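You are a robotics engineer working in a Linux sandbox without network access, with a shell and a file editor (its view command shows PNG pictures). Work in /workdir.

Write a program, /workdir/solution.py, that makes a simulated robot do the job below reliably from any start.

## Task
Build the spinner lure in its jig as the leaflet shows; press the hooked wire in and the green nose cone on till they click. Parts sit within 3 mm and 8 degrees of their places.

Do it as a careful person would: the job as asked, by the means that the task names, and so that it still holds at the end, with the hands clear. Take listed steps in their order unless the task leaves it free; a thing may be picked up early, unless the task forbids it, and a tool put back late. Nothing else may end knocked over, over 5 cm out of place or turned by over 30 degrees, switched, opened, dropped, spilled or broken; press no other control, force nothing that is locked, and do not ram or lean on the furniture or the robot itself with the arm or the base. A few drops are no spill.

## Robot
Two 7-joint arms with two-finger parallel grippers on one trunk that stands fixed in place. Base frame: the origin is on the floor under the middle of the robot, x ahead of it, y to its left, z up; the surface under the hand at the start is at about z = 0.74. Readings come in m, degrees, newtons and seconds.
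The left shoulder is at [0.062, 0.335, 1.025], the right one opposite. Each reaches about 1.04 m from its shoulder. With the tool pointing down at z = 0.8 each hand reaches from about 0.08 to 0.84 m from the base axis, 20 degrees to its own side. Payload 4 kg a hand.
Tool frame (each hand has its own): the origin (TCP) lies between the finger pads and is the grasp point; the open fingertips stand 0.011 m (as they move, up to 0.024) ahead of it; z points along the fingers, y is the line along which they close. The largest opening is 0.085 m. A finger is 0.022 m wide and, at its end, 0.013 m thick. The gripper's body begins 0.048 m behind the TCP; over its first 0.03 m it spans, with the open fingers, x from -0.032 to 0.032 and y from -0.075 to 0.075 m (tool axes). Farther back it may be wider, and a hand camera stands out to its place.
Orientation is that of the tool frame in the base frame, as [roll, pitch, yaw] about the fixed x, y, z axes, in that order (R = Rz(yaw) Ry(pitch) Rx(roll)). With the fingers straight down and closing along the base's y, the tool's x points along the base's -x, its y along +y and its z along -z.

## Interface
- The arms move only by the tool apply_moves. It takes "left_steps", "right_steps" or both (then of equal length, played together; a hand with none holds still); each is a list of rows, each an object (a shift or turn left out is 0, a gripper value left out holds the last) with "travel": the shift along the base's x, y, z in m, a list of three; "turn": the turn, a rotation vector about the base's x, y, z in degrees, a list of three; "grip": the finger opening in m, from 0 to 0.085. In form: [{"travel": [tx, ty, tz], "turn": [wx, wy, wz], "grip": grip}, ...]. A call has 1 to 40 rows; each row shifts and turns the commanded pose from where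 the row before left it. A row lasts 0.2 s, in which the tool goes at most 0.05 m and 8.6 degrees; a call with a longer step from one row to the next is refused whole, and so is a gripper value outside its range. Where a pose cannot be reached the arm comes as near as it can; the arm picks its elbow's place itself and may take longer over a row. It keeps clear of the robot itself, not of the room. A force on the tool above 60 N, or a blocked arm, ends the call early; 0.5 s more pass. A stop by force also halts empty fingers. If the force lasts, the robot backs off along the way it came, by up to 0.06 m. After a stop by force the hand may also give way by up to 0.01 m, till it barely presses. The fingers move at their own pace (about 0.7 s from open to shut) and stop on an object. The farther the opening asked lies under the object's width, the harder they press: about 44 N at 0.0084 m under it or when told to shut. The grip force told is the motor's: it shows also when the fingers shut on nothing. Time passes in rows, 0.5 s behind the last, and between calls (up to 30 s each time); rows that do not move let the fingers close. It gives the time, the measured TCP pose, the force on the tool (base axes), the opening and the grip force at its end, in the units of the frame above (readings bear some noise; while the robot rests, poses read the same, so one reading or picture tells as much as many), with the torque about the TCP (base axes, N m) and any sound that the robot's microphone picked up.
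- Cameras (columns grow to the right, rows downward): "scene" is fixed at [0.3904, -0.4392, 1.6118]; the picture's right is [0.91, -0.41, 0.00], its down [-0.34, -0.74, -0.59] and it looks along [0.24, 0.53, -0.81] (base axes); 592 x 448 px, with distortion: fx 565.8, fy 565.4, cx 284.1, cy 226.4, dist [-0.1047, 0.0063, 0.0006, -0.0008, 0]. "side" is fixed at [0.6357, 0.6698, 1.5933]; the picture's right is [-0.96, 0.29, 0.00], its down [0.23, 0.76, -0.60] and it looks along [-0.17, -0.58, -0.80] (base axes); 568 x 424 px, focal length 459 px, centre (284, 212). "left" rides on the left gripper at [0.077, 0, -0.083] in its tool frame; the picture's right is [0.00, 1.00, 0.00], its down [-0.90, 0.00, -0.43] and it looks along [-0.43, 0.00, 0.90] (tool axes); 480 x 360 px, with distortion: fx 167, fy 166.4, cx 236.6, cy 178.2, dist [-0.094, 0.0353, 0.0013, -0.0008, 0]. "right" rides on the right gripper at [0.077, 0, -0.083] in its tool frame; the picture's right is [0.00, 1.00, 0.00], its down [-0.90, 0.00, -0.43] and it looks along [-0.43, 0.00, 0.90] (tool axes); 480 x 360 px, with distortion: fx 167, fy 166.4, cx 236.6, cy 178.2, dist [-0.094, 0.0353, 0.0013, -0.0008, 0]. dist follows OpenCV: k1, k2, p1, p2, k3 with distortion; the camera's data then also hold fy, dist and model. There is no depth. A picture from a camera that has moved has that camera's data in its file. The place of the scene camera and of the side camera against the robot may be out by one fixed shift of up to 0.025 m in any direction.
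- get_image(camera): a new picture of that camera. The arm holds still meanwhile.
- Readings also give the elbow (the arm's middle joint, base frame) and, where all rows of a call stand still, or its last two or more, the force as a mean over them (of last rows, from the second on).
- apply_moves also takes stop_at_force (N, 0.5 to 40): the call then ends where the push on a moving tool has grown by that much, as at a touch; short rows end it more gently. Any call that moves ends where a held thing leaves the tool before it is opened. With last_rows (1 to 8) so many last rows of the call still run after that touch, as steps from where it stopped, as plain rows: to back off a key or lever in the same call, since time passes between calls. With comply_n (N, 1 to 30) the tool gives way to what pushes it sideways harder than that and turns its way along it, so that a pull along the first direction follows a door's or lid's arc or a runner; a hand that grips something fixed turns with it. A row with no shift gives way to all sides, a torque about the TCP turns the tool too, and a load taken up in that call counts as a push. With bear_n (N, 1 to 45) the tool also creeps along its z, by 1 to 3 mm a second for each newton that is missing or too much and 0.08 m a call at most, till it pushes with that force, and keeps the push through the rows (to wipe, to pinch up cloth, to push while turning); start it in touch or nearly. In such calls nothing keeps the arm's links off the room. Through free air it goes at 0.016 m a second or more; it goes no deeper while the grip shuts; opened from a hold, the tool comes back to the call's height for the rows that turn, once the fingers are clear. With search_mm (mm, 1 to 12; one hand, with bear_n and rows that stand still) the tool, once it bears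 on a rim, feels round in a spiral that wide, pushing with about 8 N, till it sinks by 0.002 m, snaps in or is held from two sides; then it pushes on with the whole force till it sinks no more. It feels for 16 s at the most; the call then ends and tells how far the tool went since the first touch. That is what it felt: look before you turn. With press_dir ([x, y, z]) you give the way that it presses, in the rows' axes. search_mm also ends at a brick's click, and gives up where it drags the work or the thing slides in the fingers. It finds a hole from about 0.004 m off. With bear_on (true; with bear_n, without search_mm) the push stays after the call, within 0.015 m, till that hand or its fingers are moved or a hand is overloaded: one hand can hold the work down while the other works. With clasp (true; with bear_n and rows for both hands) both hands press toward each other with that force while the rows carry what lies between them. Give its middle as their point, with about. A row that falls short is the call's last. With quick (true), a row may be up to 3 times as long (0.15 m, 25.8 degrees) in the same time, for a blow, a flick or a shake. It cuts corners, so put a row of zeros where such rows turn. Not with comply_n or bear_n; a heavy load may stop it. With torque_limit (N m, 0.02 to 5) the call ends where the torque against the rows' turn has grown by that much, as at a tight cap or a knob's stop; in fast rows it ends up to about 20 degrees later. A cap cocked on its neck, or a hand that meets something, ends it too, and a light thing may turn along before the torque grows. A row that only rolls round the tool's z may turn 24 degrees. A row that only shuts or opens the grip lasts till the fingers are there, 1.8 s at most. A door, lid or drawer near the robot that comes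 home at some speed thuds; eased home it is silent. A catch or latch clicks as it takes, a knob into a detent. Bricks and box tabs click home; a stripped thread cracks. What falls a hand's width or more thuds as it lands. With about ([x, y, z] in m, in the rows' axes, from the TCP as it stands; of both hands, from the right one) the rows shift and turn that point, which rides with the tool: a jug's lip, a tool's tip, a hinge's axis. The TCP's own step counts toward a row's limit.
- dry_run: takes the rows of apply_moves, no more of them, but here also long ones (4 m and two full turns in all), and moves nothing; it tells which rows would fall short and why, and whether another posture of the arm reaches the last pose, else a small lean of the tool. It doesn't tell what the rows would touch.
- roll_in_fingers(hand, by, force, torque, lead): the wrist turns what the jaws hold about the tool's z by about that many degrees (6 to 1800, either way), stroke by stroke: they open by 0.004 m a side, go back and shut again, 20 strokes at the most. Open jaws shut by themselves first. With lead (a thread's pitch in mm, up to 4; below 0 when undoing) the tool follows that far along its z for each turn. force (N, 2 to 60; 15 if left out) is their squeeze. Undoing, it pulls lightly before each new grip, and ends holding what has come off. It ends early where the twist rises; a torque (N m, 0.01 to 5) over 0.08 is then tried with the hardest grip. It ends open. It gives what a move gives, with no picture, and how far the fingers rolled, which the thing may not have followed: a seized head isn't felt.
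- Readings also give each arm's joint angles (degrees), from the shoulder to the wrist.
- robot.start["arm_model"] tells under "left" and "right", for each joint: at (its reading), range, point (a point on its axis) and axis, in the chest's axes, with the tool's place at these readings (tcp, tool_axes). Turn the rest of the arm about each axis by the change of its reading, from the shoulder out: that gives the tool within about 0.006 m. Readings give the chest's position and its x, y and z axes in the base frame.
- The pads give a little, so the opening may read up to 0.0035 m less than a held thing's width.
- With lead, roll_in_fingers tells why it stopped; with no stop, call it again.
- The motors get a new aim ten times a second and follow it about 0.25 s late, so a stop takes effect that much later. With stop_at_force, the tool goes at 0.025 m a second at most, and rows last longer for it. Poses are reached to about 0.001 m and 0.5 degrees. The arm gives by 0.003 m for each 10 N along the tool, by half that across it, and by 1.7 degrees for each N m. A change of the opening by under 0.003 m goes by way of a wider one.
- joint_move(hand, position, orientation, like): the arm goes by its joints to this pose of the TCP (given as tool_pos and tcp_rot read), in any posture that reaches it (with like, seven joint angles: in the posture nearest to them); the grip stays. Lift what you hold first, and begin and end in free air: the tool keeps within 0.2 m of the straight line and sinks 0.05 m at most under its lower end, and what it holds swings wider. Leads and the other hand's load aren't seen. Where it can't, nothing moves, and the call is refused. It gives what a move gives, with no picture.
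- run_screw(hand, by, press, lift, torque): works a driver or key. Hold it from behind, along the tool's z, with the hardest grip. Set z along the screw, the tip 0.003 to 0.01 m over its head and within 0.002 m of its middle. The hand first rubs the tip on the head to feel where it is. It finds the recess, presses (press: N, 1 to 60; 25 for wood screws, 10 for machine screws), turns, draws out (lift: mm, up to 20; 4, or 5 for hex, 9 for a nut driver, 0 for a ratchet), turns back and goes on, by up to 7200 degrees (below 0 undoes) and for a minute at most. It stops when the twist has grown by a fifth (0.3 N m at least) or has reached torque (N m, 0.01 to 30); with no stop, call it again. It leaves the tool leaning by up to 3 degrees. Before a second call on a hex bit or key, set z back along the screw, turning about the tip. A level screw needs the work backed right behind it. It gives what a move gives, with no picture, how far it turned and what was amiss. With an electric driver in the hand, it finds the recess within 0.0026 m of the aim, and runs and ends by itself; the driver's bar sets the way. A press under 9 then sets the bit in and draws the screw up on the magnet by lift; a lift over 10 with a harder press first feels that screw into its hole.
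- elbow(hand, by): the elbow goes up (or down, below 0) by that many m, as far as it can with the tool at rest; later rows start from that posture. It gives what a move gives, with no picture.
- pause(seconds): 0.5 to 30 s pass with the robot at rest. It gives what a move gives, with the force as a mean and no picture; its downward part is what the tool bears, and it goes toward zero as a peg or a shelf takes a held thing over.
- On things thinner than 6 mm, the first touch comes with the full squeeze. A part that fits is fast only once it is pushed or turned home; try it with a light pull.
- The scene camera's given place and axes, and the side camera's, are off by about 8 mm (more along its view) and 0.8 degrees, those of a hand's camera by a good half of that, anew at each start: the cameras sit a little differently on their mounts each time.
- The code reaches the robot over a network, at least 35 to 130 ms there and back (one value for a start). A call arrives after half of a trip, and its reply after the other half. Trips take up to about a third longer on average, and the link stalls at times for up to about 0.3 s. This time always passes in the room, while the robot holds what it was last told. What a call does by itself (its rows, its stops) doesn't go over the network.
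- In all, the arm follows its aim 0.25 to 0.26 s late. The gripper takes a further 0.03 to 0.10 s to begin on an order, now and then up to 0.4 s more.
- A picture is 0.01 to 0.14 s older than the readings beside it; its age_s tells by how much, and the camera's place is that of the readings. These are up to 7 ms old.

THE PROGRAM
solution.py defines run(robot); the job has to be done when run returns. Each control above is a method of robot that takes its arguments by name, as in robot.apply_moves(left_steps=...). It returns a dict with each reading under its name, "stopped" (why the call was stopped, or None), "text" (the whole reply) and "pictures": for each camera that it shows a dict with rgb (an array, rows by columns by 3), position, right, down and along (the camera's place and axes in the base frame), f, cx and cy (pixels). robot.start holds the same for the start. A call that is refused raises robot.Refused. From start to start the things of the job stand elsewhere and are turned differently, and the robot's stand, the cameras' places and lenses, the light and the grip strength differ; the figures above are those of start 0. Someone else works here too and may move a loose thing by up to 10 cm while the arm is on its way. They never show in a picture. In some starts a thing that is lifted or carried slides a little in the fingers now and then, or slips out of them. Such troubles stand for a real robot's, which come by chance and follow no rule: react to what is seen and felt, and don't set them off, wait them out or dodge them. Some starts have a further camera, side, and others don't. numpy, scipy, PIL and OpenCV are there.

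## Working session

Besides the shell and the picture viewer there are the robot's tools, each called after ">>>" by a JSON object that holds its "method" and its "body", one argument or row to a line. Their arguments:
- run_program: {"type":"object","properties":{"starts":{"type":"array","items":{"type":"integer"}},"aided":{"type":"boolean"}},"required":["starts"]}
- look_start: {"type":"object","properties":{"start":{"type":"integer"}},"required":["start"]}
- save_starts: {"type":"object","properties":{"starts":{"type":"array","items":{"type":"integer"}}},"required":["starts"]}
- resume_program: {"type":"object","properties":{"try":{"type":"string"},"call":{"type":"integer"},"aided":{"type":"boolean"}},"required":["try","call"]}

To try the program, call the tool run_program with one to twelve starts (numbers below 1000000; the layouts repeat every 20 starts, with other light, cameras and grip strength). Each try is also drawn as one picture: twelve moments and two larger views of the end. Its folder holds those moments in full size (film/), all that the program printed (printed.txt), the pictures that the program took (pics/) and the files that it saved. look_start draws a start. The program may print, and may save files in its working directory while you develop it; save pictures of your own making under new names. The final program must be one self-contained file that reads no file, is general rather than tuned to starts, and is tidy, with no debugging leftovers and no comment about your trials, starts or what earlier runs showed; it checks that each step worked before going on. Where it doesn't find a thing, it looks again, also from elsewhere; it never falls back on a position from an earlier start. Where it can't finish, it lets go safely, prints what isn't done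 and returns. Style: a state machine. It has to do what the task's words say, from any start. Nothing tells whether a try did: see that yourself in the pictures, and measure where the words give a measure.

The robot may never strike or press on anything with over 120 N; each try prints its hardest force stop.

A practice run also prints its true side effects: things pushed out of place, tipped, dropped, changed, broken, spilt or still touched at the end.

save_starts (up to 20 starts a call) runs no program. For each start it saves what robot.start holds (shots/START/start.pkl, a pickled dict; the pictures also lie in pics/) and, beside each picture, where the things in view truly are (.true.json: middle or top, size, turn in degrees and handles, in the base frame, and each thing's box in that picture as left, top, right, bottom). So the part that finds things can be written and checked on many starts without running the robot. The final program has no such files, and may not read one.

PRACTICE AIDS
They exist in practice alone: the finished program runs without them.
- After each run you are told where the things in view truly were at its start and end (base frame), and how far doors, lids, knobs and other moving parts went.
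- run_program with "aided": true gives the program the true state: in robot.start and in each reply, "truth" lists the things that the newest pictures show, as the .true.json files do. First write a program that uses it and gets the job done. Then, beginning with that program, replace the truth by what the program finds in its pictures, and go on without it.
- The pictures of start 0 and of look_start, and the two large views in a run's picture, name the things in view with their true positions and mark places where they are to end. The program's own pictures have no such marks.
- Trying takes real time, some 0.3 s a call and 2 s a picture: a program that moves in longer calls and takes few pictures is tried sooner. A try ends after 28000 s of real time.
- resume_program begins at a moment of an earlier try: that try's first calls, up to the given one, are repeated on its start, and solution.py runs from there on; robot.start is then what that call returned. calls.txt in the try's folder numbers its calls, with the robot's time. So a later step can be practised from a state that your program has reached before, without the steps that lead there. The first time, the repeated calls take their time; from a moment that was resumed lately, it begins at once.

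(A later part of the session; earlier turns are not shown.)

```bash
cd /workdir/dev; cat c_view.py d_fixed.py
```

```text
# -------------------------------------------------------------------- cameras

class View:
    """A picture with its camera's model. A hand's camera sits where its arm's lens says."""

    def __init__(self, picture, arm=None):
        self.rgb = picture["rgb"].astype(np.float32)
        self.focal = np.array([picture["f"], picture.get("fy", picture["f"])])
        self.centre = np.array([picture["cx"], picture["cy"]]) - 0.5
        self.dist = np.array(picture.get("dist", np.zeros(5)), float)
        self.given = Pose(picture["position"], frame(picture["along"], picture["right"]))
        self.arm, self.free, self.maps = arm, (None, None), {}
        if arm is not None:
            self.tool, self.gap = arm.pose, arm.gap
            self.other_arm = arm.other.shape()

    @property
    def camera(self):
        return self.given if self.arm is None else self.tool @ self.arm.lens

    def from_tool(self, tool):
        """What this camera would have in view with the tool elsewhere."""
        self.open_room()
        view = copy.copy(self)
        view.tool, view.other_arm = tool, self.arm.other.shape()
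        return view

    def distorted(self, xy):
        k1, k2, p1, p2, k3 = self.dist
        x, y = xy[..., 0], xy[..., 1]
        r = x * x + y * y
        gain = 1 + r * (k1 + r * (k2 + r * k3))
        return np.stack([x * gain + 2 * p1 * x * y + p2 * (r + 2 * x * x),
                         y * gain + p1 * (r + 2 * y * y) + 2 * p2 * x * y], -1)

    def project(self, points, camera=None):
        local = (camera or self.camera).into(points)
        xy = local[..., :2] / np.maximum(local[..., 2:], 1e-4)
        return self.distorted(np.clip(xy, -2.2, 2.2)) * self.focal + self.centre

    def rays(self, pixels):
        target = (np.asarray(pixels, float) - self.centre) / self.focal
        xy = target.copy()
        for _ in range(12):
            xy += 0.8 * (target - self.distorted(xy))
        return unit(np.concatenate([xy, np.ones_like(xy[..., :1])], -1) @ self.camera.R.T)

    def on_plane(self, pixels, z):
        rays, origin = self.rays(pixels), self.camera.p
        return origin + rays * (z - origin[2]) / np.minimum(rays[..., 2:], -1e-6)

    def hand_mask(self):
        """The pixels that the camera's own hand covers."""
        half, tip = self.gap / 2, tip_reach(self.gap)
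        pieces = [[(0.038, y, z) for y in (-0.04, 0.04) for z in (-0.052, -0.085)]]
        for s in (-1, 1):
            pieces.append([(x, s * (half + y), tip - z) for x in (-0.011, 0.011) for y in (0, 0.008) for z in (0, 0.04)]
                          + [(x, s * (half + 0.015), tip - 0.03) for x in (-0.009, 0.009)])
            pieces.append([(x, s * (half + y), tip - z) for x in (-0.014, 0.019)
                           for y, z in ((0.002, 0.04), (0.014, 0.035), (0.03, 0.05))]
                          + [(0.02, s * y, -0.07) for y in (0.004, 0.05)] + [(0.0, s * 0.075, -0.06)])
        mask = np.zeros(self.rgb.shape[:2], np.uint8)
        for piece in pieces:
            corners = self.project(np.array(piece), self.arm.lens)
            cv2.fillConvexPoly(mask, cv2.convexHull(np.round(corners).astype(np.int32)), 1)
        return mask

    def open_room(self):
        """For each pixel, how far off the camera's own hand and the picture's border are."""
        if self.free[0] is not self.arm.lens:
            hidden = self.hand_mask()
            hidden[0], hidden[-1], hidden[:, 0], hidden[:, -1] = 1, 1, 1, 1
            self.free = (self.arm.lens, cv2.distanceTransform(1 - hidden, cv2.DIST_L2, 3))
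        return self.free[1]

    def sees(self, points, margin=3, solid=True):
        """Which points are in the picture, not behind its hand, nor (if solid) the other arm or a leaflet."""
        local = self.camera.into(points)
        ahead = (local[..., 2] > 0.02) & (norm(local[..., :2]) < 2.1 * local[..., 2])
        clear = ahead & (sample(self.open_room(), self.project(points)) > margin)
        if solid and clear.any():
            balls, fingers = self.other_arm
            spots, centres = local[clear], self.camera.into(balls[:, :3])
            nearest = unit(spots) @ centres.T
            along = np.clip(nearest, 0, norm(spots)[:, None])
            hidden = np.any(np.sum(centres ** 2, 1) - 2 * along * nearest + along ** 2 < balls[:, 3] ** 2, -1)
            for box in (*fingers, *self.arm.room.screens.values()):
                hidden |= behind_box(self.camera.p, points[clear], *box)
            clear[clear.copy()] = ~hidden
        return clear

    def scale(self, points):
        """Pixels to the metre at these points."""
        return self.focal[0] / np.maximum(self.camera.into(points)[..., 2], 0.02)

    def map(self, maker):
        """A map that is worked out from this picture, once."""
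        if maker not in self.maps:
            self.maps[maker] = maker(self.rgb).astype(np.float32)
        return self.maps[maker]


def sample(image, pixels):
    """The picture's values at any places, between its pixels too."""
    flat = np.asarray(pixels, np.float32).reshape(-1, 2)
    if len(flat) == 0:
        return np.zeros((*np.shape(pixels)[:-1], *image.shape[2:]), np.float32)
    padded = np.resize(flat, (-(-len(flat) // 512), 512, 2))
    values = cv2.remap(image, padded, None, cv2.INTER_LINEAR, borderMode=cv2.BORDER_REPLICATE)
    return values.reshape(-1, *image.shape[2:])[:len(flat)].reshape(*np.shape(pixels)[:-1], *image.shape[2:])


def outline_normals(view, points, tangents, outward):
    """An outline's pixels, and the outward normals there, in a picture."""
    pixels = view.project(points)
    normals = unit(view.project(points + 1e-4 * tangents) - pixels)[:, ::-1] * [1, -1]
    side = np.sum(normals * (view.project(points + 1e-4 * outward) - pixels), 1)
    return pixels, normals * np.where(side < 0, -1, 1)[:, None]


def profiles(image, pixels, normals, reach):
    """The picture along each normal in half pixels, smoothed a little along the outline."""
    steps = np.arange(-reach, reach + 0.01, 0.5)
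    lines = pixels[:, None] + steps[:, None] * normals[:, None]
    sideways = normals[:, None, ::-1] * [0.7, -0.7]
    return steps, np.mean([sample(image, lines + k * sideways) for k in (-1, 0, 1)], 0)


def peaks(steps, scores):
    """Where each row of scores is highest, between the steps too, and how high it is."""
    best = np.clip(scores.argmax(1), 1, scores.shape[1] - 2)
    a, b, c = (scores[np.arange(len(best)), best + k] for k in (-1, 0, 1))
    shift = np.clip(0.5 * (a - c) / np.minimum(a - 2 * b + c, -1e-9), -1, 1)
    return steps[best] + shift * (steps[1] - steps[0]), b


def falling_edges(image, pixels, normals, reach):
    """The places near an outline where a picture falls most steeply outward, and by how much."""
    steps, values = profiles(image, pixels, normals, reach + 1.5)
    fall = values[:, :-6] + values[:, 1:-5] + values[:, 2:-4] - values[:, 4:-2] - values[:, 5:-1] - values[:, 6:]
    offsets, strength = peaks(steps[3:-3], fall / 3)
    return pixels + offsets[:, None] * normals, strength


def blur(image, sigma):
    return cv2.GaussianBlur(image, (0, 0), sigma)


def climb(score, pose, spread, rounds=12, count=250):
    """Search round a pose, along and about its own axes, for the one that scores best."""
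    random = np.random.default_rng(1)
    mean, cover = np.zeros(6), np.diag(np.square(spread))
    best = (-np.inf, pose)
    for _ in range(rounds):
        steps = random.multivariate_normal(mean, cover, count)
        steps[0] = mean
        places, axes = pose.out(steps[:, :3]), pose.R @ Rotation.from_rotvec(steps[:, 3:]).as_matrix()
        scores = score(places, axes)
        top = np.argsort(-scores)[:count // 8]
        if scores[top[0]] > best[0]:
            best = (scores[top[0]], Pose(places[top[0]], axes[top[0]]))
        mean = steps[top].mean(0)
        cover = 0.3 * cover + 0.8 * np.cov(steps[top].T)
    return best


def placed(points, places, axes):
    """Model points at many poses."""
    return places[:, None] + points @ axes.transpose(0, 2, 1)


def fit(views, pose, match, reaches, slack, start=None):
    """Move a model till its points lie on the marks that match() finds for them in the pictures.

    match(view, pose, reach) gives model points, their marks, the normals there and weights.
    slack is how far the model may well be off the pose, along and about its own axes.
    Gives the pose, and the weight of the marks that agree with it in each picture.
    """
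    start = pose.inv() @ (start or pose)
    x = np.r_[start.p, Rotation.from_matrix(start.R).as_rotvec()]

    def moved(x):
        return pose @ Pose(x[:3], rotvec(x[3:]))

    def misfit(x):
        return [np.sum((view.project(moved(x).out(points)) - marks) * normals, 1)
                for view, (points, marks, normals, _) in zip(views, found)]

    for reach in reaches:
        found = [match(view, moved(x), reach) for view in views]
        weights = np.concatenate([f[3] for f in found])
        for width in np.array([1.0, 0.5, 0.3, 0.25]) * max(reach, 1.6):
            error = np.concatenate(misfit(x))
            J = np.column_stack([np.concatenate(misfit(x + 1e-5 * e)) - error for e in np.eye(6)]) / 1e-5
            trust = weights / (1 + (error / width) ** 2) ** 2
            prior = 1 / np.square(slack)
            x = x - np.linalg.solve(J.T @ (J * trust[:, None]) + np.diag(prior), J.T @ (trust * error) + prior * x)
    return moved(x), np.array([np.sum(f[3] * (np.abs(error) < 0.9)) for f, error in zip(found, misfit(x))])


# ------------------------------------- the board, the jig and the leaflets
# The board's and the jig's frames lie in their tops, with y along their length.
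# A leaflet's frame lies in the middle of its foot, with x pointing to its back.

BOARD_SIZE = np.array([0.22, 0.32, 0.009])
HOLDER_SIZE, HOLDER_PLACE = np.array([0.025, 0.05, 0.034]), np.array([0.055, 0.105, 0.017])
PLATE_SIZE, JIG_HEIGHT = np.array([0.09, 0.12, 0.0144]), 0.052
LEAFLET_SIZE, LEAFLET_LEAN = np.array([0.17, 0.42, 0.30]), turn(EY, 28)


def warmth(rgb):
    return (rgb[..., 0] - rgb[..., 2]) / (rgb.sum(-1) + 20)


def lightness(rgb):
    return np.log((blur(rgb.min(-1), 0.7) + 5) / (np.median(rgb.min(-1)) + 5))


def level_grid(low, high, z, step):
    x, y = np.meshgrid(np.arange(low[0], high[0], step), np.arange(low[1], high[1], step), indexing="ij")
    return np.stack([x, y, np.full(x.shape, z)], -1)


def mosaic(views, maker, grid, least=0.3):
    """The mean of a map over the pictures that see each point of a grid; near pictures count more."""
    total, count = 0, 0
    for view in views:
        seen = view.sees(grid, 5) * np.clip(view.scale(grid) / 800, 0, 1) ** 2
        total, count = total + seen * sample(view.map(maker), view.project(grid)), count + seen
    return (total / (count + least)).astype(np.float32)


def summits(image, apart, count):
    """Rows and columns of the highest local peaks."""
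    places = np.argwhere((image == ndimage.maximum_filter(image, 2 * apart + 1)) & (image > 0))
    return places[np.argsort(-image[tuple(places.T)])[:count]]


def rectangle(size, count):
    """Points round a level rectangle, with their tangents and outward normals."""
    spread = np.linspace(-0.47, 0.47, count)[:, None]
    sides = [(EX, EY), (EY, EX), (-EX, EY), (-EY, EX)]
    points = np.vstack([(out / 2 + spread * along) * [*size[:2], 0] for out, along in sides])
    return points, np.repeat([s[1] for s in sides], count, 0), np.repeat([s[0] for s in sides], count, 0)


def find_edges(image, grid, sides, headings, count):
    """Poses, the best first, at which a mosaic falls outward over all the sides (points, normals) of a shape."""
    step = grid[1, 0, 0] - grid[0, 0, 0]
    half = int(max(norm(points).max() for points, _ in sides) / step) + 5

    def fall(points, outward, R):
        kernel = np.zeros((2 * half + 1, 2 * half + 1), np.float32)
        for offset in (-3, -2, -1, 1, 2, 3):
            cells = np.round((points / step + offset * outward) @ R.T).astype(int) + half
            np.add.at(kernel, (cells[:, 0], cells[:, 1]), -np.sign(offset) / (3 * len(points)))
        return cv2.filter2D(image, -1, kernel)

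    scores = np.array([np.min([fall(*side, turn(UP, heading)) for side in sides], 0) for heading in headings])
    return [(Pose(grid[row, column], turn(UP, headings[scores[:, row, column].argmax()])), scores[:, row, column].max())
            for row, column in summits(scores.max(0), half // 2, count)]


def find_rectangles(image, grid, size, count):
    points, _, outward = rectangle(size, 30)
    return find_edges(image, grid, list(zip(np.split(points, 4), np.split(outward, 4))), range(-90, 90, 5), count)


def tan(rgb):
    return rgb[..., 0] - rgb[..., 2]


def match_board(view, board, reach):
    """The far edges of the board's top."""
    points, tangents, outward = rectangle(BOARD_SIZE, 40)
    keep = view.sees(board.out(points), 3 + reach) & (np.sum((board.into(view.camera.p) - points) * outward, 1) < 0.01)
    pixels, normals = outline_normals(view, board.out(points[keep]), tangents[keep] @ board.R.T, outward[keep] @ board.R.T)
    edges, strength = falling_edges(view.map(tan), pixels, normals, reach)
    return points[keep], edges, normals, 1.0 * (strength > 0.4 * np.median(np.r_[strength, 1]))


def find_board(views, table_z):
    """The top of the wooden board that has the size of the lure's parts board, or None."""
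    grid = level_grid((0.05, -0.9), (1.0, 0.9), table_z + BOARD_SIZE[2], 0.005)
    found = find_rectangles(mosaic(views, warmth, grid, 0.01), grid, BOARD_SIZE, 1)
    return found[0][0] if found and found[0][1] > 0.05 else None


def fit_board(views, board):
    return fit(views, board, match_board, (12, 8, 4, 2), [0.01, 0.01, 1e-5, 1e-5, 1e-5, 0.1])[0]


def board_sides(views, board):
    """For each side of the board that the pictures see, along how much of it they show wood inside and none outside."""
    points, _, outward = rectangle(BOARD_SIZE, 40)
    inside, outside = board.out(points - 0.005 * outward), board.out(points + 0.012 * outward)
    seen = np.array([view.sees(inside, 4) & view.sees(outside, 4) & (view.scale(inside) > 500) for view in views])
    falls = np.array([sample(view.map(warmth), view.project(inside)) - sample(view.map(warmth), view.project(outside))
                      for view in views])
    return [np.mean(side_falls[side] > 0.05) for side, side_falls in zip(np.split(seen, 4, 1), np.split(falls, 4, 1))
            if side.sum() > 15]


def calibrate(arm, views, board):
    """Fit the board's top and the lens's place on the hand to the board's edges in several views."""
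    prior = np.r_[np.full(3, 0.006), np.full(3, 0.012), 0.1]

    def model(x):
        return board.nudged([*x[:2], 0, 0, 0, x[2]]), LENS.nudged(x[3:9])

    def misfit(x):
        top, lens = model(x)
        return np.concatenate([(np.sum((view.project(top.out(points), view.tool @ lens) - edges) * normals, 1) + x[9])[good > 0]
                               for view, (points, edges, normals, good) in zip(views, found)] + [0.3 * x[3:] / prior])

    x = np.zeros(10)
    for reach in (12, 8, 4, 2.5, 2):
        top, arm.lens = model(x)
        found = [match_board(view, top, reach) for view in views]
        x = least_squares(misfit, x, loss="cauchy", f_scale=max(0.3, reach / 8), x_scale=1e-3, max_nfev=25).x
    top, arm.lens = model(x)
    return top, np.median(np.abs(misfit(x)))


def shade(rgb):
    return -rgb.mean(-1)


def match_plate(view, jig, reach):
    """The outline of the jig's dark plate: its top's far edges and its foot's near ones."""
    points, tangents, outward = rectangle(PLATE_SIZE, 20)
    eye = jig.into(view.camera.p)
    near = np.sum((eye - points) * outward, 1) > 0
    points = points + np.outer(np.where(near, 0.003, PLATE_SIZE[2]) - JIG_HEIGHT, UP)
    crossings = points + (eye - points) * (np.linspace(-0.035, 0, 8)[:, None, None] - points[:, 2:]) / (eye[2] - points[:, 2:])
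    keep = view.sees(jig.out(points), 3 + reach) & ~np.all(np.abs(crossings[..., :2]) < [0.014, 0.029], -1).any(0)
    pixels, normals = outline_normals(view, jig.out(points[keep]), tangents[keep] @ jig.R.T, outward[keep] @ jig.R.T)
    edges, strength = falling_edges(view.map(shade), pixels, normals, reach)
    contrast = strength / (10 - sample(view.map(shade), edges))
    return points[keep], edges, normals, np.clip(contrast / 0.15 - 0.4, 0, 1) * np.where(near[keep], 0.4, 1)


def fit_jig(views, jig, slack=0.003):
    """The jig's pose near a guess, and how much of its outline the pictures show there."""
    reaches = (8, 4, 2, 1.5) if slack > 0.004 else (4, 2, 1.5)
    jig, agreeing = fit(views, jig, match_plate, reaches, [slack, slack, 1e-4, 1e-5, 1e-5, 15 * slack])
    return jig, agreeing.sum() / 40


def find_jig(views, table_z):
    """The jig's pose, or None."""
    grid = level_grid((0.1, -0.7), (0.9, 0.7), table_z + 0.008, 0.004)
    found = find_rectangles(-mosaic(views, lightness, grid, 0.01), grid, PLATE_SIZE, 3)
    fits = [fit_jig(views, pose.moved((JIG_HEIGHT - 0.008) * UP), 0.008) for pose, score in found if score > 0.12]
    jig, seen = max(fits, key=lambda result: result[1], default=(None, 0))
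    return jig if seen > 0.8 else None


def find_leaflets(views, table_z):
    """The poses of the leaflets that stand on the table, facing the robot."""
    _, width, height = LEAFLET_SIZE
    face = LEAFLET_LEAN[:, 2]
    foot = np.outer(np.linspace(-0.48, 0.48, 24), width * EY)
    flank = np.outer(np.linspace(0.03, 0.6, 6), height * face)
    points = np.vstack([foot, flank + width / 2 * EY, flank - width / 2 * EY])
    inside = points + 0.008 * np.repeat([face, -EY, EY], [24, 6, 6], 0)
    outside = points + 0.010 * np.repeat([-EX, EY, -EY], [24, 6, 6], 0)
    grid = level_grid((0.3, -1.1), (1.15, 0.8), table_z, 0.006)
    leaflets = []
    for seed, _ in find_edges(mosaic(views, lightness, grid, 0.01), grid, [(foot, -EX)], range(-44, 45, 4), 8):
        seen = np.array([view.sees(seed.out(points), 6) for view in views])
        seen = seen / np.maximum(seen.sum(0), 1)

        def score(places, axes):
            falls = sum(weight * np.clip(sample(view.map(lightness), view.project(placed(inside, places, axes)))
                                         - sample(view.map(lightness), view.project(placed(outside, places, axes))),
                                         -0.6, 0.6) for view, weight in zip(views, seen))
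            return np.sqrt(np.clip(falls[:, :24].mean(1), 0, 1) * np.clip(falls[:, 24:].mean(1) + 0.02, 0, 1))

        best, pose = climb(score, seed, [0.008, 0.05, 0, 0, 0, 0.04], 8, 160)
        leaflets.append((best, pose))
    kept = []
    for best, pose in sorted(leaflets, key=lambda result: -result[0]):
        if best > 0.2 and all(norm(pose.p - other.p) > 0.3 for other in kept):
            kept.append(pose)
    return kept


def find_holder(views, board):
    """The wooden block on the board: it stands in one of two corners, and has a dark slot."""
    slot = np.outer(np.linspace(-0.012, 0.012, 7), EY) + HOLDER_SIZE[2] / 2 * UP
    places = [board @ Pose(HOLDER_PLACE * [side, side, 1]) for side in (1, -1)]
    return min(places, key=lambda place: mosaic(views, lightness, place.out(slot)).mean())


class Ground:
    """The stretch of table round the parts board and the jig, where loose parts may lie."""

    def __init__(self, board, jig, table_z):
        self.table_z = table_z
        self.low = np.minimum(board.p[:2] - [0.3, 0.33], jig.p[:2] - 0.2)
        self.high = np.maximum(board.p[:2] + [0.33, 0.3], jig.p[:2] + 0.2)

    def grid(self, height, step=0.002):
        return level_grid(self.low, self.high, self.table_z + height, step)

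    def under(self, z):
        """The height of the table or of the board, whichever is nearer."""
        return self.table_z + BOARD_SIZE[2] * (z > self.table_z + BOARD_SIZE[2] / 2)
```

```bash
cd /workdir/dev; cat f_parts.py g_propeller.py k_grasp.py
```

```text
# ------------------------------------------------------------ the round parts
# A part's frame has the origin at half its height and z along its bore, toward its top.

def sphere_directions(count):
    z = np.linspace(1, -1, count)
    around = 2.399963 * np.arange(count)
    return np.column_stack([np.sqrt(1 - z * z) * np.cos(around), np.sqrt(1 - z * z) * np.sin(around), z])


AXES = sphere_directions(700)
NUDGES = np.vstack([sphere_directions(30) * size for size in (0.3, 0.65, 1)])


def touching_planes(view, part, near):
    """Planes through the camera that touch the part's outline: normals, offsets and pixels to the metre."""
    if not view.sees(near[None], 0, solid=False)[0]:
        return None
    patches, scale = view.map(part.patches), view.scale(near)
    rays = np.array([level(a)[:2] for a in range(0, 360, 6)])
    inside = np.round(view.project(near) + np.vstack([rays * r * part.reach * scale for r in (0.2, 0.5, 0.8)]))
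    counts = np.bincount(sample(patches, inside).astype(int))[1:]
    if counts.sum() < 15:
        return None
    patch = (patches == counts.argmax() + 1).astype(np.uint8)
    hull = cv2.convexHull(cv2.findNonZero(patch))
    cv2.fillConvexPoly(patch, hull, 1)
    middle = np.argwhere(patch).mean(0)[::-1]
    steps = np.arange(0, 2.5 * part.reach * scale, 0.25)
    length = 0.25 * sample(patch.astype(np.float32), middle + steps[:, None] * rays[:, None]).sum(1)
    edges, strength = falling_edges(view.map(part.tinted), middle + (length[:, None] + 0.4) * rays, rays, 2)
    length = ndimage.gaussian_filter1d(ndimage.median_filter(norm(edges - middle), 3, mode="wrap"), 0.8, mode="wrap")
    edges = middle + length[:, None] * rays
    spots = view.camera.p + view.rays(edges) * norm(near - view.camera.p)
    good = view.sees(spots, 1) & (strength > 0.25 * np.median(strength))
    good = ndimage.minimum_filter1d(good, 3, mode="wrap")
    outward = rays[::2]
    farthest = (outward @ edges.T).argmax(1)
    outward, marks = outward[good[farthest]], edges[farthest[good[farthest]]]
    normals = unit(np.cross(view.rays(marks + outward[:, ::-1] * [-1, 1]), view.rays(marks)))
    return normals, normals @ view.camera.p, np.full(len(normals), scale)


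def brightness(rgb):
    return rgb.max(-1)


def bore_evidence(view, part, middles, axes):
    """How plainly a picture shows the bore's mouth where each pose has it: dark or, seen through, without colour."""
    facing = np.sum(axes * unit(view.camera.p - middles), 1)
    mouths = view.project(middles + axes * (np.sign(facing) * (part.half - 0.002))[:, None])
    ring = np.array([level(a)[:2] for a in range(0, 360, 45)]) * view.scale(middles[0])

    def contrast(image):
        typical = np.percentile(sample(image, view.project(middles[0]) + np.vstack([ring * 0.003, ring * 0.005])), 60)
        values = np.clip(sample(image, mouths[:, None] + np.vstack([ring * 0.001, ring * 0.004])) / max(typical + 1, 1), 0, 1)
        return np.clip(np.sort(values[:, 8:])[:, 1:5].mean(1) - values[:, :8].mean(1), 0, 1)

    plain = np.maximum(contrast(view.map(brightness)), contrast(view.map(part.tinted)) * (np.abs(facing) > 0.96))
    return (plain - 0.08) * np.clip(np.abs(facing) * 4 - 1.4, 0, 1) * ((facing < 0) | part.bored_through)


def fit_round(views, part, guess, slack, unlikely=None):
    """A round part's pose from its outlines and bore, and the share of the outlines that agrees.

    slack is how far the guess may be off along its axes, and unlikely gives a cost for directions
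    of the bore other than the guess's. Without it the part may lie any way, and upright is likeliest.
    """
    found = [(view, touching_planes(view, part, guess.p)) for view in views]
    found = [(view, planes) for view, planes in found if planes is not None and len(planes[0]) >= 8]
    if not found:
        return guess, 0.0
    normals, offsets, scales = (np.concatenate(a) for a in zip(*(planes for _, planes in found)))
    J = np.column_stack([normals * scales[:, None], np.ones(len(scales))])
    prior = np.zeros((4, 4))
    prior[:3, :3], prior[3, 3] = guess.R @ np.diag(1 / np.square(slack * np.ones(3))) @ guess.R.T, 10

    def judged(axes):
        wanted = (offsets - normals @ guess.p - part.extent(axes @ normals.T)) * scales
        trust = np.ones_like(wanted)
        for width in (2.0, 0.8, 0.5, 0.5):
            weighted = trust[:, :, None] * J
            x = np.linalg.solve(weighted.transpose(0, 2, 1) @ J + prior, (wanted[:, None] @ weighted)[:, 0, :, None])[..., 0]
            error = wanted - x @ J.T
            trust = 1 / (1 + (error / width) ** 2)
        middles = guess.p + x[:, :3]
        cost = 0.25 * np.sum(np.log1p((error / 0.5) ** 2), 1) + np.sum(x @ prior * x, 1)
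        cost -= 15 * sum(np.minimum(view.scale(guess.p) / 1000, 1.5) ** 2 * bore_evidence(view, part, middles, axes)
                         for view, _ in found)
        cost += unlikely(axes) if unlikely else 6 * (axes[:, 2] < -0.5)
        return cost, middles, np.mean(np.abs(error) < 0.7, 1)

    likeliest = guess.z if unlikely else UP
    axes = np.vstack([guess.z, AXES[AXES @ likeliest > (-0.05 if unlikely or part.reversible else -2)]])
    for spread in (0.08, 0.025, 0):
        cost, middles, shares = judged(axes)
        best = cost.argmin()
        axes = unit(axes[best] + spread * np.vstack([np.zeros(3), NUDGES]))
    pose, share = Pose(middles[best], swing(guess.z, axes[0]) @ guess.R), shares[best]
    plain, middles, shares = judged(likeliest[None])
    if plain[0] < cost[best] + 2.5 or angle(pose.z, likeliest) < 12:
        pose, share = Pose(middles[0], swing(guess.z, likeliest) @ guess.R), shares[0]
    return pose, share * len(found) / max(len(found), sum(view.sees(pose.p[None], 8)[0] for view in views))


def find_round(views, part, ground):
    """The places where the part may lie, each with a measure of how well it fits, the best first."""
    grid = ground.grid(0.015)
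    spots = blur(mosaic(views, part.coloured, grid), 3)
    results = []
    for row, column in summits(spots, 8, 4):
        if spots[row, column] > 0.1:
            pose, share = fit_round(views, part, Pose(grid[row, column]), 0.015)
            if share and -0.002 < pose.p[2] - ground.table_z - 0.005 < 0.03:
                results.append((pose, share))
    return sorted(results, key=lambda result: -result[1])


def pale_on_green(rgb):
    return rgb[..., 0] / (rgb[..., 1] + 10)


def fit_eye(views, pose, half):
    """A cone's pose with x in the plane of its eye, from the pictures that look along the cone."""
    above = [view for view in views if angle(view.camera.p - pose.p, pose.z) < 28 and view.sees(pose.p[None], 0)[0]]
    if not above:
        return pose
    ring = np.array([0.003 * bearing(0, slant) + (half + 0.003) * UP for slant in np.linspace(-90, 90, 9)])
    points, weights = np.vstack([ring, ring + 0.002 * EY, ring - 0.002 * EY]), np.repeat([1, -0.5, -0.5], len(ring))
    places = pose.out(level_grid((-0.0012, -0.0012), (0.0013, 0.0013), 0, 0.0003).reshape(-1, 3))

    def score(axes):
        spots = placed(points, places, axes[None])
        return sum(view.scale(pose.p) ** 3 * sample(view.map(pale_on_green), view.project(spots)) @ weights
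                   for view in above).max()

    turns = [pose.R @ turn(UP, heading) for heading in range(-90, 90)]
    return Pose(pose.p, turns[ndimage.gaussian_filter1d([score(axes) for axes in turns], 8, mode="wrap").argmax()])


# -------------------------------------------------------------- the propeller
# Its frame has x along the blades.

HUB_RADIUS, HUB_HALF = 0.006, 0.007
BLADE_MIDDLE, BLADE_TIP, BLADE_PITCH = 0.021, 0.0283, 28


def blade_outline():
    """Points round the edges of both blades, with their tangents."""
    half = np.array([(8, 4.2), (11, 5.2), (14, 6.2), (17, 7.1), (20, 7.8), (23, 6.7), (25.6, 4.9), (27.5, 2.3)]) * MM
    flat = np.vstack([half, (BLADE_TIP, 0), half[::-1] * [1, -1]])
    blade = np.column_stack([flat, np.zeros(len(flat))]) @ turn(EX, BLADE_PITCH).T
    tangents = unit(np.gradient(blade, axis=0))
    return np.vstack([blade, blade * [-1, -1, 1]]), np.vstack([tangents, tangents * [-1, -1, 1]])


BLADE_POINTS, BLADE_TANGENTS = blade_outline()
CIRCLE = np.array([level(a) for a in range(0, 360, 30)])
SECTIONS = np.eye(8)[[0] * 6 + [1] * 5 + [2] * 6 + [3] * 6 + [4] * 5 + [5] * 6
                     + [6, 6, 7, 7, 7, 6] * 2 + [6, 7, 7] * 2 + [7] * 6]


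def edge_field(rgb):
    """For each pixel, how plainly an edge runs there, as a vector at twice the angle of its normal."""
    smooth = blur(rgb, 0.6)
    dx, dy = (cv2.Scharr(smooth, -1, *order) / 32 for order in ((1, 0), (0, 1)))
    field = np.stack([np.mean(dx * dx - dy * dy, -1), np.mean(2 * dx * dy, -1)], -1)
    field /= (blur(smooth.mean(-1), 2)[..., None] + 20) ** 2
    field /= norm(field)[..., None] + 0.035 ** 2
    grey = np.clip((0.5 - np.ptp(smooth, axis=-1) / (smooth.max(-1) + 10)) / 0.2, 0, 1)
    return field * ndimage.maximum_filter(grey, 3)[..., None]


def propeller_outline(eye, places, axes):
    """The edges that an eye sees of the propeller at many poses: points and tangents in its frame."""
    toward = unit(np.einsum("ni,nij->nj", eye - places, axes))
    face, aside = np.outer(np.sign(toward[:, 2]) * HUB_HALF, UP)[:, None], unit(np.cross(UP, toward))[:, None]
    flank = [side * HUB_RADIUS * aside + z * UP for side in (-1, 1) for z in (-0.004, 0, 0.004)]
    points = np.concatenate([BLADE_POINTS + 0 * face, face + HUB_RADIUS * CIRCLE, face * 0.65 + 0.0023 * CIRCLE[::2],
                             *flank], 1)
    return points, np.vstack([BLADE_TANGENTS, np.cross(UP, CIRCLE), np.cross(UP, CIRCLE[::2]), np.tile(UP, (6, 1))])


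def propeller_score(views, pose):
    """A measure, for poses near the given one, of how well the pictures show the propeller there."""
    seen = [view.sees(pose.out(propeller_outline(view.camera.p, pose.p[None], pose.R[None])[0][0]), 2)
            * min(view.scale(pose.p) / 1000, 1.5) for view in views]
    weights = np.sum(seen, 0) @ SECTIONS + 1

    def score(places, axes):
        total = np.zeros((len(places), len(weights)))
        for view, weight in zip(views, seen):
            if weight.any():
                outline = propeller_outline(view.camera.p, places, axes)
                total += along_field(view, edge_field, *outline, places, axes) * weight @ SECTIONS
        return overall((total + 0.2) / weights)

    return score


def propeller_likeness(views, pose):
    return distinctness(propeller_score(views, pose), pose, 0.014 * EX)


def fit_propeller(views, pose, shift=0.002, lean=5, roll=8):
    """The propeller's pose near a guess, and how well the pictures bear it out."""
    spread = np.r_[shift * np.ones(3), np.radians([roll, lean, lean])]
    _, pose = climb(propeller_score(views, pose), pose, spread, 7, 160)
    _, pose = climb(propeller_score(views, pose), pose, spread / 3, 7, 120)
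    return (pose if pose.z[2] > 0 else pose @ Pose([0, 0, 0], turn(EX, 180))), propeller_likeness(views, pose)


def find_propeller(views, ground):
    """Look for the propeller where it lies: two blade outlines and a hub's."""
    step = 0.0015
    grid = ground.grid(0.012, step)
    field, count = 0, 0.3
    for view in views:
        seen = view.sees(grid, 5) * np.clip(view.scale(grid) / 800, 0, 1) ** 2
        field, count = field + seen[..., None] * edge_field(sample(view.rgb, view.project(grid))), count + seen
    field = blur((field / count[..., None]).astype(np.float32), 0.8)
    rows, columns = field.shape[:2]
    field = np.pad(field, ((22, 22), (22, 22), (0, 0))).transpose(2, 0, 1).copy()

    def response(points, tangents):
        cells = np.round(points[:, :2] / step).astype(int) + 22
        total = sum(a * field[0, r:r + rows, c:c + columns] + b * field[1, r:r + rows, c:c + columns]
                    for (r, c), (a, b) in zip(cells, doubled(tangents[:, 1::-1]).tolist()))
        return cv2.dilate(np.clip(total / len(points), 0, 1), np.ones((3, 3)))

    points, tangents = propeller_outline(UP, np.zeros((1, 3)), np.eye(3)[None])
    headings = np.arange(0, 180, 10)
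    scores = np.array([np.prod([response(points[0, section] @ turn(UP, h).T, tangents[section] @ turn(UP, h).T) + 0.04
                                for section in SECTIONS.T > 0], 0) for h in headings])
    results = []
    for row, column in summits(blur(scores.max(0), 1), 8, 7):
        start = Pose(grid[row, column], turn(UP, headings[scores[:, row, column].argmax()]))
        near = [view for view in views if view.sees(start.p[None])[0]]
        for roll in (0, 45, -45, 90):
            pose = start @ Pose([0, 0, 0], turn(EX, roll))
            _, pose = climb(propeller_score(near, pose), pose, [0.002, 0.002, 0.003, 0.25, 0.12, 0.12], 4, 100)
            results.append((propeller_likeness(near, pose), pose))
    results.sort(key=lambda result: -result[0])
    return max((fit_propeller(views, pose) for _, pose in results[:3]), key=lambda result: result[1], default=(None, 0))


# --------------------------------------------------------------------- grasps

LET_GO = 0.009


def finger_points(gap):
    """Points in the tool frame on the ends of both fingers."""
    return np.array([[x, side * (gap / 2 + y), tip_reach(gap) - z] for side in (-1, 1)
                     for x in (-0.011, -0.004, 0.004, 0.011)
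                     for y, z in ((0, 0), (0.005, 0), (0.01, 0), (0.013, 0.004), (0.013, 0.02), (0, 0.02), (0.016, 0.035))])


def hand_room(pose, gaps, balls):
    """How far the hand stays from some balls, at these openings."""
    if len(balls) == 0:
        return np.inf
    local, least = pose.into(balls[:, :3])[:, None], np.inf
    for gap in gaps:
        middles, half = finger_boxes(gap)
        rest = hand_balls(gap)[4:]
        distances = np.hstack([box_distance(local - middles, half), norm(local - rest[:, :3]) - rest[:, 3]])
        least = min(least, (distances.min(1) - balls[:, 3]).min())
    return least


class Grasp:
    """A way to take a thing: the tool's pose, the opening to come with and the width that is gripped."""

    def __init__(self, pose, opening, width, cost):
        self.pose, self.opening, self.cost = pose, opening, cost
        self.width = self.narrowest = width
        self.above, self.q = pose.moved(0.05 * UP), None


def pinch(room, others, point, axes, width, deepest, cost=0.0, corner=False):
    """A list with the best grasp of a point with these tool axes, empty where the fingers have no room.

    The point comes as deep between the pads as the ground allows: from their ends or, for a
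    leaning tool, from their lower corners. others are balls that the hand should keep clear of.
    """
    grasps = []
    for spare in (0.016, 0.011, 0.007):
        gaps = np.linspace(width, width + spare, 3)
        depths = np.arange(deepest, 0.0008, -0.0002)
        places = point - np.column_stack([(depths - 0.011) * corner, 0 * depths, tip_reach(width) - depths]) @ axes.T
        fingers = np.vstack([finger_points(gap) for gap in gaps]) @ axes.T
        clear = room.distance(places[:, None] + fingers, ("parts", *room.screens)).min(1) > 1.5 * MM
        if clear.any():
            pose, depth = Pose(places[clear.argmax()], axes), depths[clear.argmax()]
            free = min(hand_room(pose, gaps, others), room.distance(pose.p + fingers, ("parts",)).min() + 0.005, 0.004)
            grasps.append(Grasp(pose, width + spare, width, cost + 10 * np.clip(1 - depth / 0.004, 0, 1) ** 2
                                + 6 * (1 - free / 0.004) ** 2 + 120 * (0.016 - spare)))
    return sorted(grasps, key=lambda grasp: grasp.cost)[:1]


def reachable(arm, grasps, limit, onward=lambda grasp: 0.0):
    """The cheapest grasp that the arm reaches, or None; onward tells the cost of what has to follow it."""
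    best, least = None, np.inf
    for grasp in sorted(grasps, key=lambda grasp: grasp.cost):
        if grasp.cost > min(least - 0.3, limit):
            break
        grasp.q, cost = arm.posture(grasp.above, 0.002, gap=grasp.opening)
        if grasp.q is None or grasp.cost + cost > least:
            continue
        low = arm.kin.refined(grasp.q, grasp.pose)
        if low is None or arm.clearance(low, grasp.opening, reaching=True) < 0.001:
            continue
        cost += grasp.cost + onward(grasp)
        if cost < least:
            best, least = grasp, cost
    return best


def layings(thing, held, gap):
    """Tool poses that set a held thing down on the origin, each with a cost, the cheapest first."""
    options, hand = [], hand_balls(gap + LET_GO)[4:]
    fingers = np.vstack([finger_points(gap), finger_points(gap + LET_GO)])
    for axis, lean in [(EY, lean) for lean in range(-70, 71, 5)] + [(EX, lean) for lean in range(-40, 41, 5) if lean]:
        tool = Pose([0, 0, 0], turn(axis, lean) @ leaning(0, 0))
        balls = balls_at(tool @ held, thing.balls)
        foot = (balls[:, 2] - balls[:, 3]).min()
        lowest = min(foot, tool.out(fingers)[:, 2].min(), (tool.out(hand[:, :3])[:, 2] - hand[:, 3]).min() - 0.002)
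        options.append((thing.unrest((tool @ held).R) + 700 * (foot - lowest) + abs(lean) / 60,
                        tool.moved(-np.array([*balls[:, :2].mean(0), lowest]))))
    return sorted(options, key=lambda option: option[0])
```

```bash
cd /workdir/dev; cat l_things.py
```

```text
# ------------------------------------------------------------ the lure's things
# Each can be found in pictures, fitted near a guess (lying or held), and grasped.


class Wire:
    name, balls = "hooked wire", WIRE_BALLS

    def find(self, views, ground):
        pose, score = find_wire(views, ground)
        return pose if score > 0.22 else None

    def inspect(self, arm, guess, ground):
        """Close pictures of the thing where it lies."""
        points = guess.out([[0.005, 0, 0.02], [0, 0, WIRE_TIP], [BEND, 0, WIRE_FOOT], [2 * BEND, 0, 0]])
        crosswise = [heading_of(guess.z) + side + off for off in (0, -25, 25, -45, 45) for side in (90, -90)]
        return (arm.look_at(points, (0.17, 0.2), crosswise, (-38, -26), (15, 28))
                + arm.look_at(points, (0.16, 0.2), ALL_ROUND, (5, 15)))

    def fit(self, views, guess, ground):
        pose, score = fit_wire(views, guess, 0.003, (2, 2, 8))
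        return pose if score > 0.28 else None

    def fit_held(self, views, guess, tool=None):
        """The pose near a close guess. The pads of a tool that holds the wire keep it in their plane."""
        if tool is None:
            pose, score = fit_wire(views, guess, 0.003, (2, 2, 4))
        else:
            pads, endwise = np.abs(tool.y @ guess.R), abs(tool.z @ guess.z) > 0.7
            pose, score = fit_wire(views, guess, 0.003 - 0.0022 * pads, (*(0.6 + 4 * pads[:2]), 15 if endwise else 0.1),
                                   endwise, guess.into(tool.out(0.012 * UP))[2])
        return pose if score > 0.1 else None

    def gripped(self, held, gap):
        """The pose in the tool frame that the fingers bring the thing to as they shut to a gap."""
        return Pose(held.p * [1, 0, 1], swing(held.z, held.z * [1, 0, 1]) @ held.R)

    def unrest(self, axes):
        """The cost of laying the thing down with these axes."""
        return np.arcsin(np.abs(axes[2])) @ [2, 0, 7]

    def grasps(self, room, pose, others):
        """Grasps from above on the collar or the shaft."""
        hook = balls_at(pose, WIRE_BALLS[WIRE_BALLS[:, 0] > 0.004] - [0, 0, 0, 0.002])
        return [grasp for along in (0.005, 0, 0.022, -0.022, 0.03, 0.04, 0.05, 0.06) for way in (1, -1)
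                for grasp in pinch(room, np.vstack([others, hook]), pose.out([0, 0, along]), frame(-UP, way * pose.z),
                                   2 * (COLLAR_RADIUS if abs(along) < 0.015 else WIRE_RADIUS), 0.008, 25 * abs(along))]

    carrying_grasps = grasps


class Part:
    """A part that is threaded on: rings (height, radius) of its shape and its grip height in mm, and its colour."""

    reversible, keyed, bored_through = False, False, True

    def __init__(self, name, rings, grip, tint=None, hues=None):
        self.name, self.tint, self.hues = name, tint, hues
        heights, self.radii = np.array(rings).T * MM
        self.half = heights[-1] / 2
        self.levels, self.grip = heights - self.half, grip * MM - self.half
        self.width = 2 * self.radii.max()
        self.reach = np.hypot(self.levels, self.radii).max()
        self.balls = np.array([[*level(a)[:2] * (r - 0.004), np.clip(z, 0.003 - self.half, self.half - 0.003), 0.004]
                               for z in np.linspace(-self.half, self.half, 5) for a in range(0, 360, 36)
                               for r in [np.interp(z * 0.85, self.levels, self.radii)]])

    def tinted(self, rgb):
        """Above 0 where the picture has this part's colour."""
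        return rgb @ np.array(self.tint, np.float32)

    def coloured(self, rgb):
        smooth = blur(rgb, 0.6)
        hue = (cv2.cvtColor(smooth, cv2.COLOR_RGB2HSV)[..., 0] + 60) % 360 - 60
        return (self.tinted(smooth) > 1.5) & (hue > self.hues[0]) & (hue < self.hues[1])

    def patches(self, rgb):
        mask = cv2.morphologyEx(self.coloured(rgb).astype(np.uint8), cv2.MORPH_CLOSE, np.ones((3, 3)))
        return ndimage.label(ndimage.binary_fill_holes(mask))[0]

    def extent(self, slopes):
        """How far the part reaches along directions whose parts along its bore are given."""
        slopes = np.asarray(slopes)[..., None]
        return (self.levels * slopes + self.radii * np.sqrt(np.clip(1 - slopes ** 2, 0, 1))).max(-1)

    def find(self, views, ground):
        rivals = [part for part in PARTS if part.tint == self.tint == YELLOWISH and part is not self]
        return next((pose for pose, share in find_round(views, self, ground)
                     if share > 0.5 and all(fit_round(views, rival, pose, 0.01)[1] < share for rival in rivals)), None)

    def inspect(self, arm, guess, ground):
        views = arm.look_at(guess.p, (0.14, 0.16, 0.19), ALL_ROUND, (-40, -28), (12, 25))
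        views += arm.look_at(guess.p, (0.14, 0.16, 0.19), ALL_ROUND, (0, 12), (32, 20, 5))
        pose = self.fit(views, guess, ground)
        if pose is not None and angle(pose.z, UP) > 12:
            ways = (0, 180) if abs(pose.z[2]) < 0.4 else (180 * (pose.z[2] < 0),)
            headings = [heading_of(pose.z) + way + off for off in (0, -30, 30, -60, 60) for way in ways]
            views += arm.look_at(pose.p, (0.14, 0.17), headings, (-42, -28), (12, 25))
        return views

    def fit(self, views, guess, ground):
        pose, share = fit_round(views, self, guess, 0.004)
        return self.resting(pose, ground) if share > 0.65 else None

    def resting(self, pose, ground):
        """The pose, set right onto the table or the board where it about stands on one."""
        foot = pose.p[2] - self.half
        error = foot - ground.under(foot)
        return pose.moved(-error * UP) if abs(error) < 0.003 and abs(pose.z[2]) > 0.999 else pose

    def fit_held(self, views, guess, tool=None):
        def unlikely(axes):
            """Between the pads of a tool, a part rolls about the line along which they close."""
            lean = angle(axes, guess.z) / 10
            if tool is None or len(views) < 2:
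                return 12 * (lean / len(views)) ** 2
            return KK[0] * np.log1p(lean ** 2) + ((axes - guess.z) @ tool.y / KK[1]) ** 2

        pose, share = fit_round(views, self, guess, np.array([0.003, 0.003, 0.001 * len(views)]), unlikely)
        return pose if share > 0.5 else None

    def fit_seated(self, views, seat):
        return self.fit_held(views, seat)

    def gripped(self, held, gap):
        flip = turn(EX, 180 * (self.reversible and held.z[2] > 0))
        return Pose(held.p - held.out([0, 0, self.grip]) * EY, held.R @ flip)

    def unrest(self, axes):
        lean = angle(axes[:, 2] * (np.sign(axes[2, 2]) if self.reversible else 1), UP)
        return 6 * min(lean / np.degrees(np.arctan2(self.radii[0], self.half)), 1.6) ** 2

    def holds(self, pose):
        """Headings in the part's frame from which the fingers may come, with the width and a cost for each."""
        return [(heading_of(pose.R[2]) + heading, self.width, 0) for heading in range(0, 360, 15)]

    def grasps(self, room, pose, others, tilts=((38, 0), (50, 1), (62, 2))):
        """Grasps from which the part can be threaded: the fingers lean against its bore and end above its foot."""
        grasps = []
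        for end in [pose, pose @ Pose([0, 0, 0], turn(EX, 180))][:1 + self.reversible]:
            for (heading, width, cost), (tilt, more) in itertools.product(self.holds(end), tilts):
                axes = end.R @ leaning(heading, tilt)
                if axes[2, 2] < -0.4 and abs(axes[2, 1]) < 0.4:
                    deepest = min((self.grip + self.half - 0.0012) / bearing(0, tilt).sum(), 0.008)
                    grasps += pinch(room, others, end.out([0, 0, self.grip]), axes, width, deepest,
                                    cost + more + 6 * abs(axes[2, 1]), corner=True)
        return grasps

    def rough_grasps(self, room, pose, others):
        """Grasps that do to carry the part to a better place."""
        return [grasp for heading in range(0, 360, 15) for tilt, aside in ((0, 0), (25, 0), (0, 0.0075), (0, -0.0075))
                for slope in [level(heading + 90) @ pose.z]
                for grasp in pinch(room, others, pose.p + aside * level(heading), leaning(heading, tilt),
                                   self.extent(slope) + self.extent(-slope), 0.008, 8 * abs(slope) + 300 * abs(aside),
                                   corner=tilt > 0)]

    def carrying_grasps(self, room, pose, others):
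        """Grasps from which the part can be stood up, and rough ones."""
        tilts = [(tilt, 0) for tilt in (0, 20, 45, 62, 70, 76, 82, 90, 110)]
        return self.grasps(room, pose, others, tilts) + self.rough_grasps(room, pose, others)


class Bead(Part):
    reversible = True

    def __init__(self, name, diameter, height, tint, hues):
        rings = [(z + height / 2, np.sqrt(diameter ** 2 / 4 - z * z)) for z in np.linspace(-height / 2, height / 2, 11)]
        super().__init__(name, rings, height / 2, tint, hues)


class Cone(Part):
    keyed, bored_through = True, False

    def fit(self, views, guess, ground):
        pose = super().fit(views, guess, ground)
        return pose and fit_eye(views, pose, self.half)

    def fit_held(self, views, guess, tool=None):
        pose = super().fit_held(views, guess, tool)
        return pose and fit_eye(views, pose, self.half)


class Propeller(Part):
    reversible, keyed = True, True

    def __init__(self):
        super().__init__("propeller", [(0, HUB_RADIUS / MM), (2 * HUB_HALF / MM, HUB_RADIUS / MM)], HUB_HALF / MM)
        self.balls = np.vstack([self.balls, np.column_stack([BLADE_POINTS, np.full(len(BLADE_POINTS), 0.001)])])

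    def find(self, views, ground):
        pose, score = find_propeller(views, ground)
        return pose if score > 0.28 else None

    def fit(self, views, guess, ground):
        pose, score = max((fit_propeller(views, guess @ Pose([0, 0, 0], turn(EX, roll)))
                           for roll in (0, -25, 25, -55, 55, 90)), key=lambda result: result[1])
        if angle(pose.z, UP) < 11:
            pose = Pose(pose.p, swing(pose.z, UP) @ pose.R)
        return self.resting(pose, ground) if score > 0.33 else None

    def fit_held(self, views, guess, tool=None):
        pose, score = fit_propeller(views, guess, np.array([0.002, 0.001, 0.0007]), 3, 3)
        bore = guess.z if min(angle(pose.z, guess.z), angle(pose.z, -guess.z)) < 18 else pose.z
        above = [view for view in views if angle(view.camera.p - pose.p, bore) < 35 and view.sees(pose.p[None], 0)[0]]
        blades = fit_propeller(above, pose, 0.0007, 2, 2)[0].x if 0 < len(above) < len(views) else pose.x
        return Pose(pose.p, frame(bore, blades)) if score > 0.2 else None

    def fit_seated(self, views, seat):
        """On the wire it may have spun to any heading."""
        pose, _ = max((fit_propeller(views, seat @ Pose([0, 0, 0], turn(UP, heading)), 0.001, 3, 1)
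                       for heading in range(-90, 90, 15)), key=lambda result: result[1])
        return self.fit_held(views, Pose(seat.p, frame(seat.z, pose.x)))

    def gripped(self, held, gap):
        if gap > HUB_RADIUS:
            return super().gripped(held, gap) if abs(held.p[0]) < 0.013 else held
        side = -np.sign(held.p @ held.x)
        middle, face = held.out([side * BLADE_MIDDLE, 0, 0]), held.R @ turn(EX, side * BLADE_PITCH) @ UP
        return Pose(middle * [1, 0, 1], swing(face, np.sign(face[1]) * EY)) @ Pose(held.p - middle, held.R)

    def holds(self, pose):
        return [(0, self.width, 0), (180, self.width, 0), (90, 2 * BLADE_TIP, 5), (270, 2 * BLADE_TIP, 5)]

    def rough_grasps(self, room, pose, others):
        """Grasps across a blade, the steeper the better. The fingers may turn it till it lies flat between them."""
        grasps = []
        for side, way, out, lean in itertools.product((-1, 1), (0, 180), (0, 0.007), (0, -14, 14)):
            chord, axes = pose.R @ turn(EX, side * BLADE_PITCH) @ EY, leaning(heading_of(pose.x) + way, 0) @ turn(EX, lean)
            point, flat = pose.out([side * (BLADE_MIDDLE + out), 0, 0]) + 0.002 * chord[2] * chord, abs(chord @ axes[:, 1])
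            grasps += pinch(room, others, point, axes, 0.001 + (0.016 - 0.004 * abs(chord[2])) * flat, 0.0045,
                            2 * flat + 80 * out + abs(lean) / 14)
        for grasp in grasps:
            grasp.narrowest = 0.0008
        return grasps

    def guiding_grasps(self, pose):
        """Loose grasps that bring a blade of the threaded propeller to where this pose has it."""
        return [Grasp(Pose(pose.p - 0.026 * level(inward) - 0.007 * UP - tip_reach(0.015) * axes[:, 2], axes), 0.052, 0.015, cost)
                for inward in heading_of(pose.x) + np.array([0, 180]) for way, tilt, cost in ((0, 15, 0), (180, -15, 0), (0, 28, 1))
                for axes in [leaning(inward + way, tilt)]]


REDDISH, YELLOWISH, GREENISH = (0.8, -1.25, 0), (0.2, 0.27, -1), (-0.85, 1, -0.4)
WIRE, PROPELLER = Wire(), Propeller()
CONE = Cone("nose cone", [(0, 7.2), (11, 7.3), (15, 6.3), (18, 4.9), (21, 3.0)], 7, GREENISH, (80, 170))
PARTS = [
    Part("orange skirt", [(0, 13.2), (3, 13.2), (10, 11.8), (18, 9.6), (26, 7.2)], 7, REDDISH, (12, 31)),
    Part("brass body", [(0, 7.6), (4, 8.9), (9, 9.4), (15, 9.1), (22, 7.9), (28, 6.0)], 11, YELLOWISH, (29, 65)),
    Bead("red bead", 18, 15, REDDISH, (-25, 12)),
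    PROPELLER,
    Bead("yellow bead", 16, 13, YELLOWISH, (33, 65)),
    CONE,
]
```

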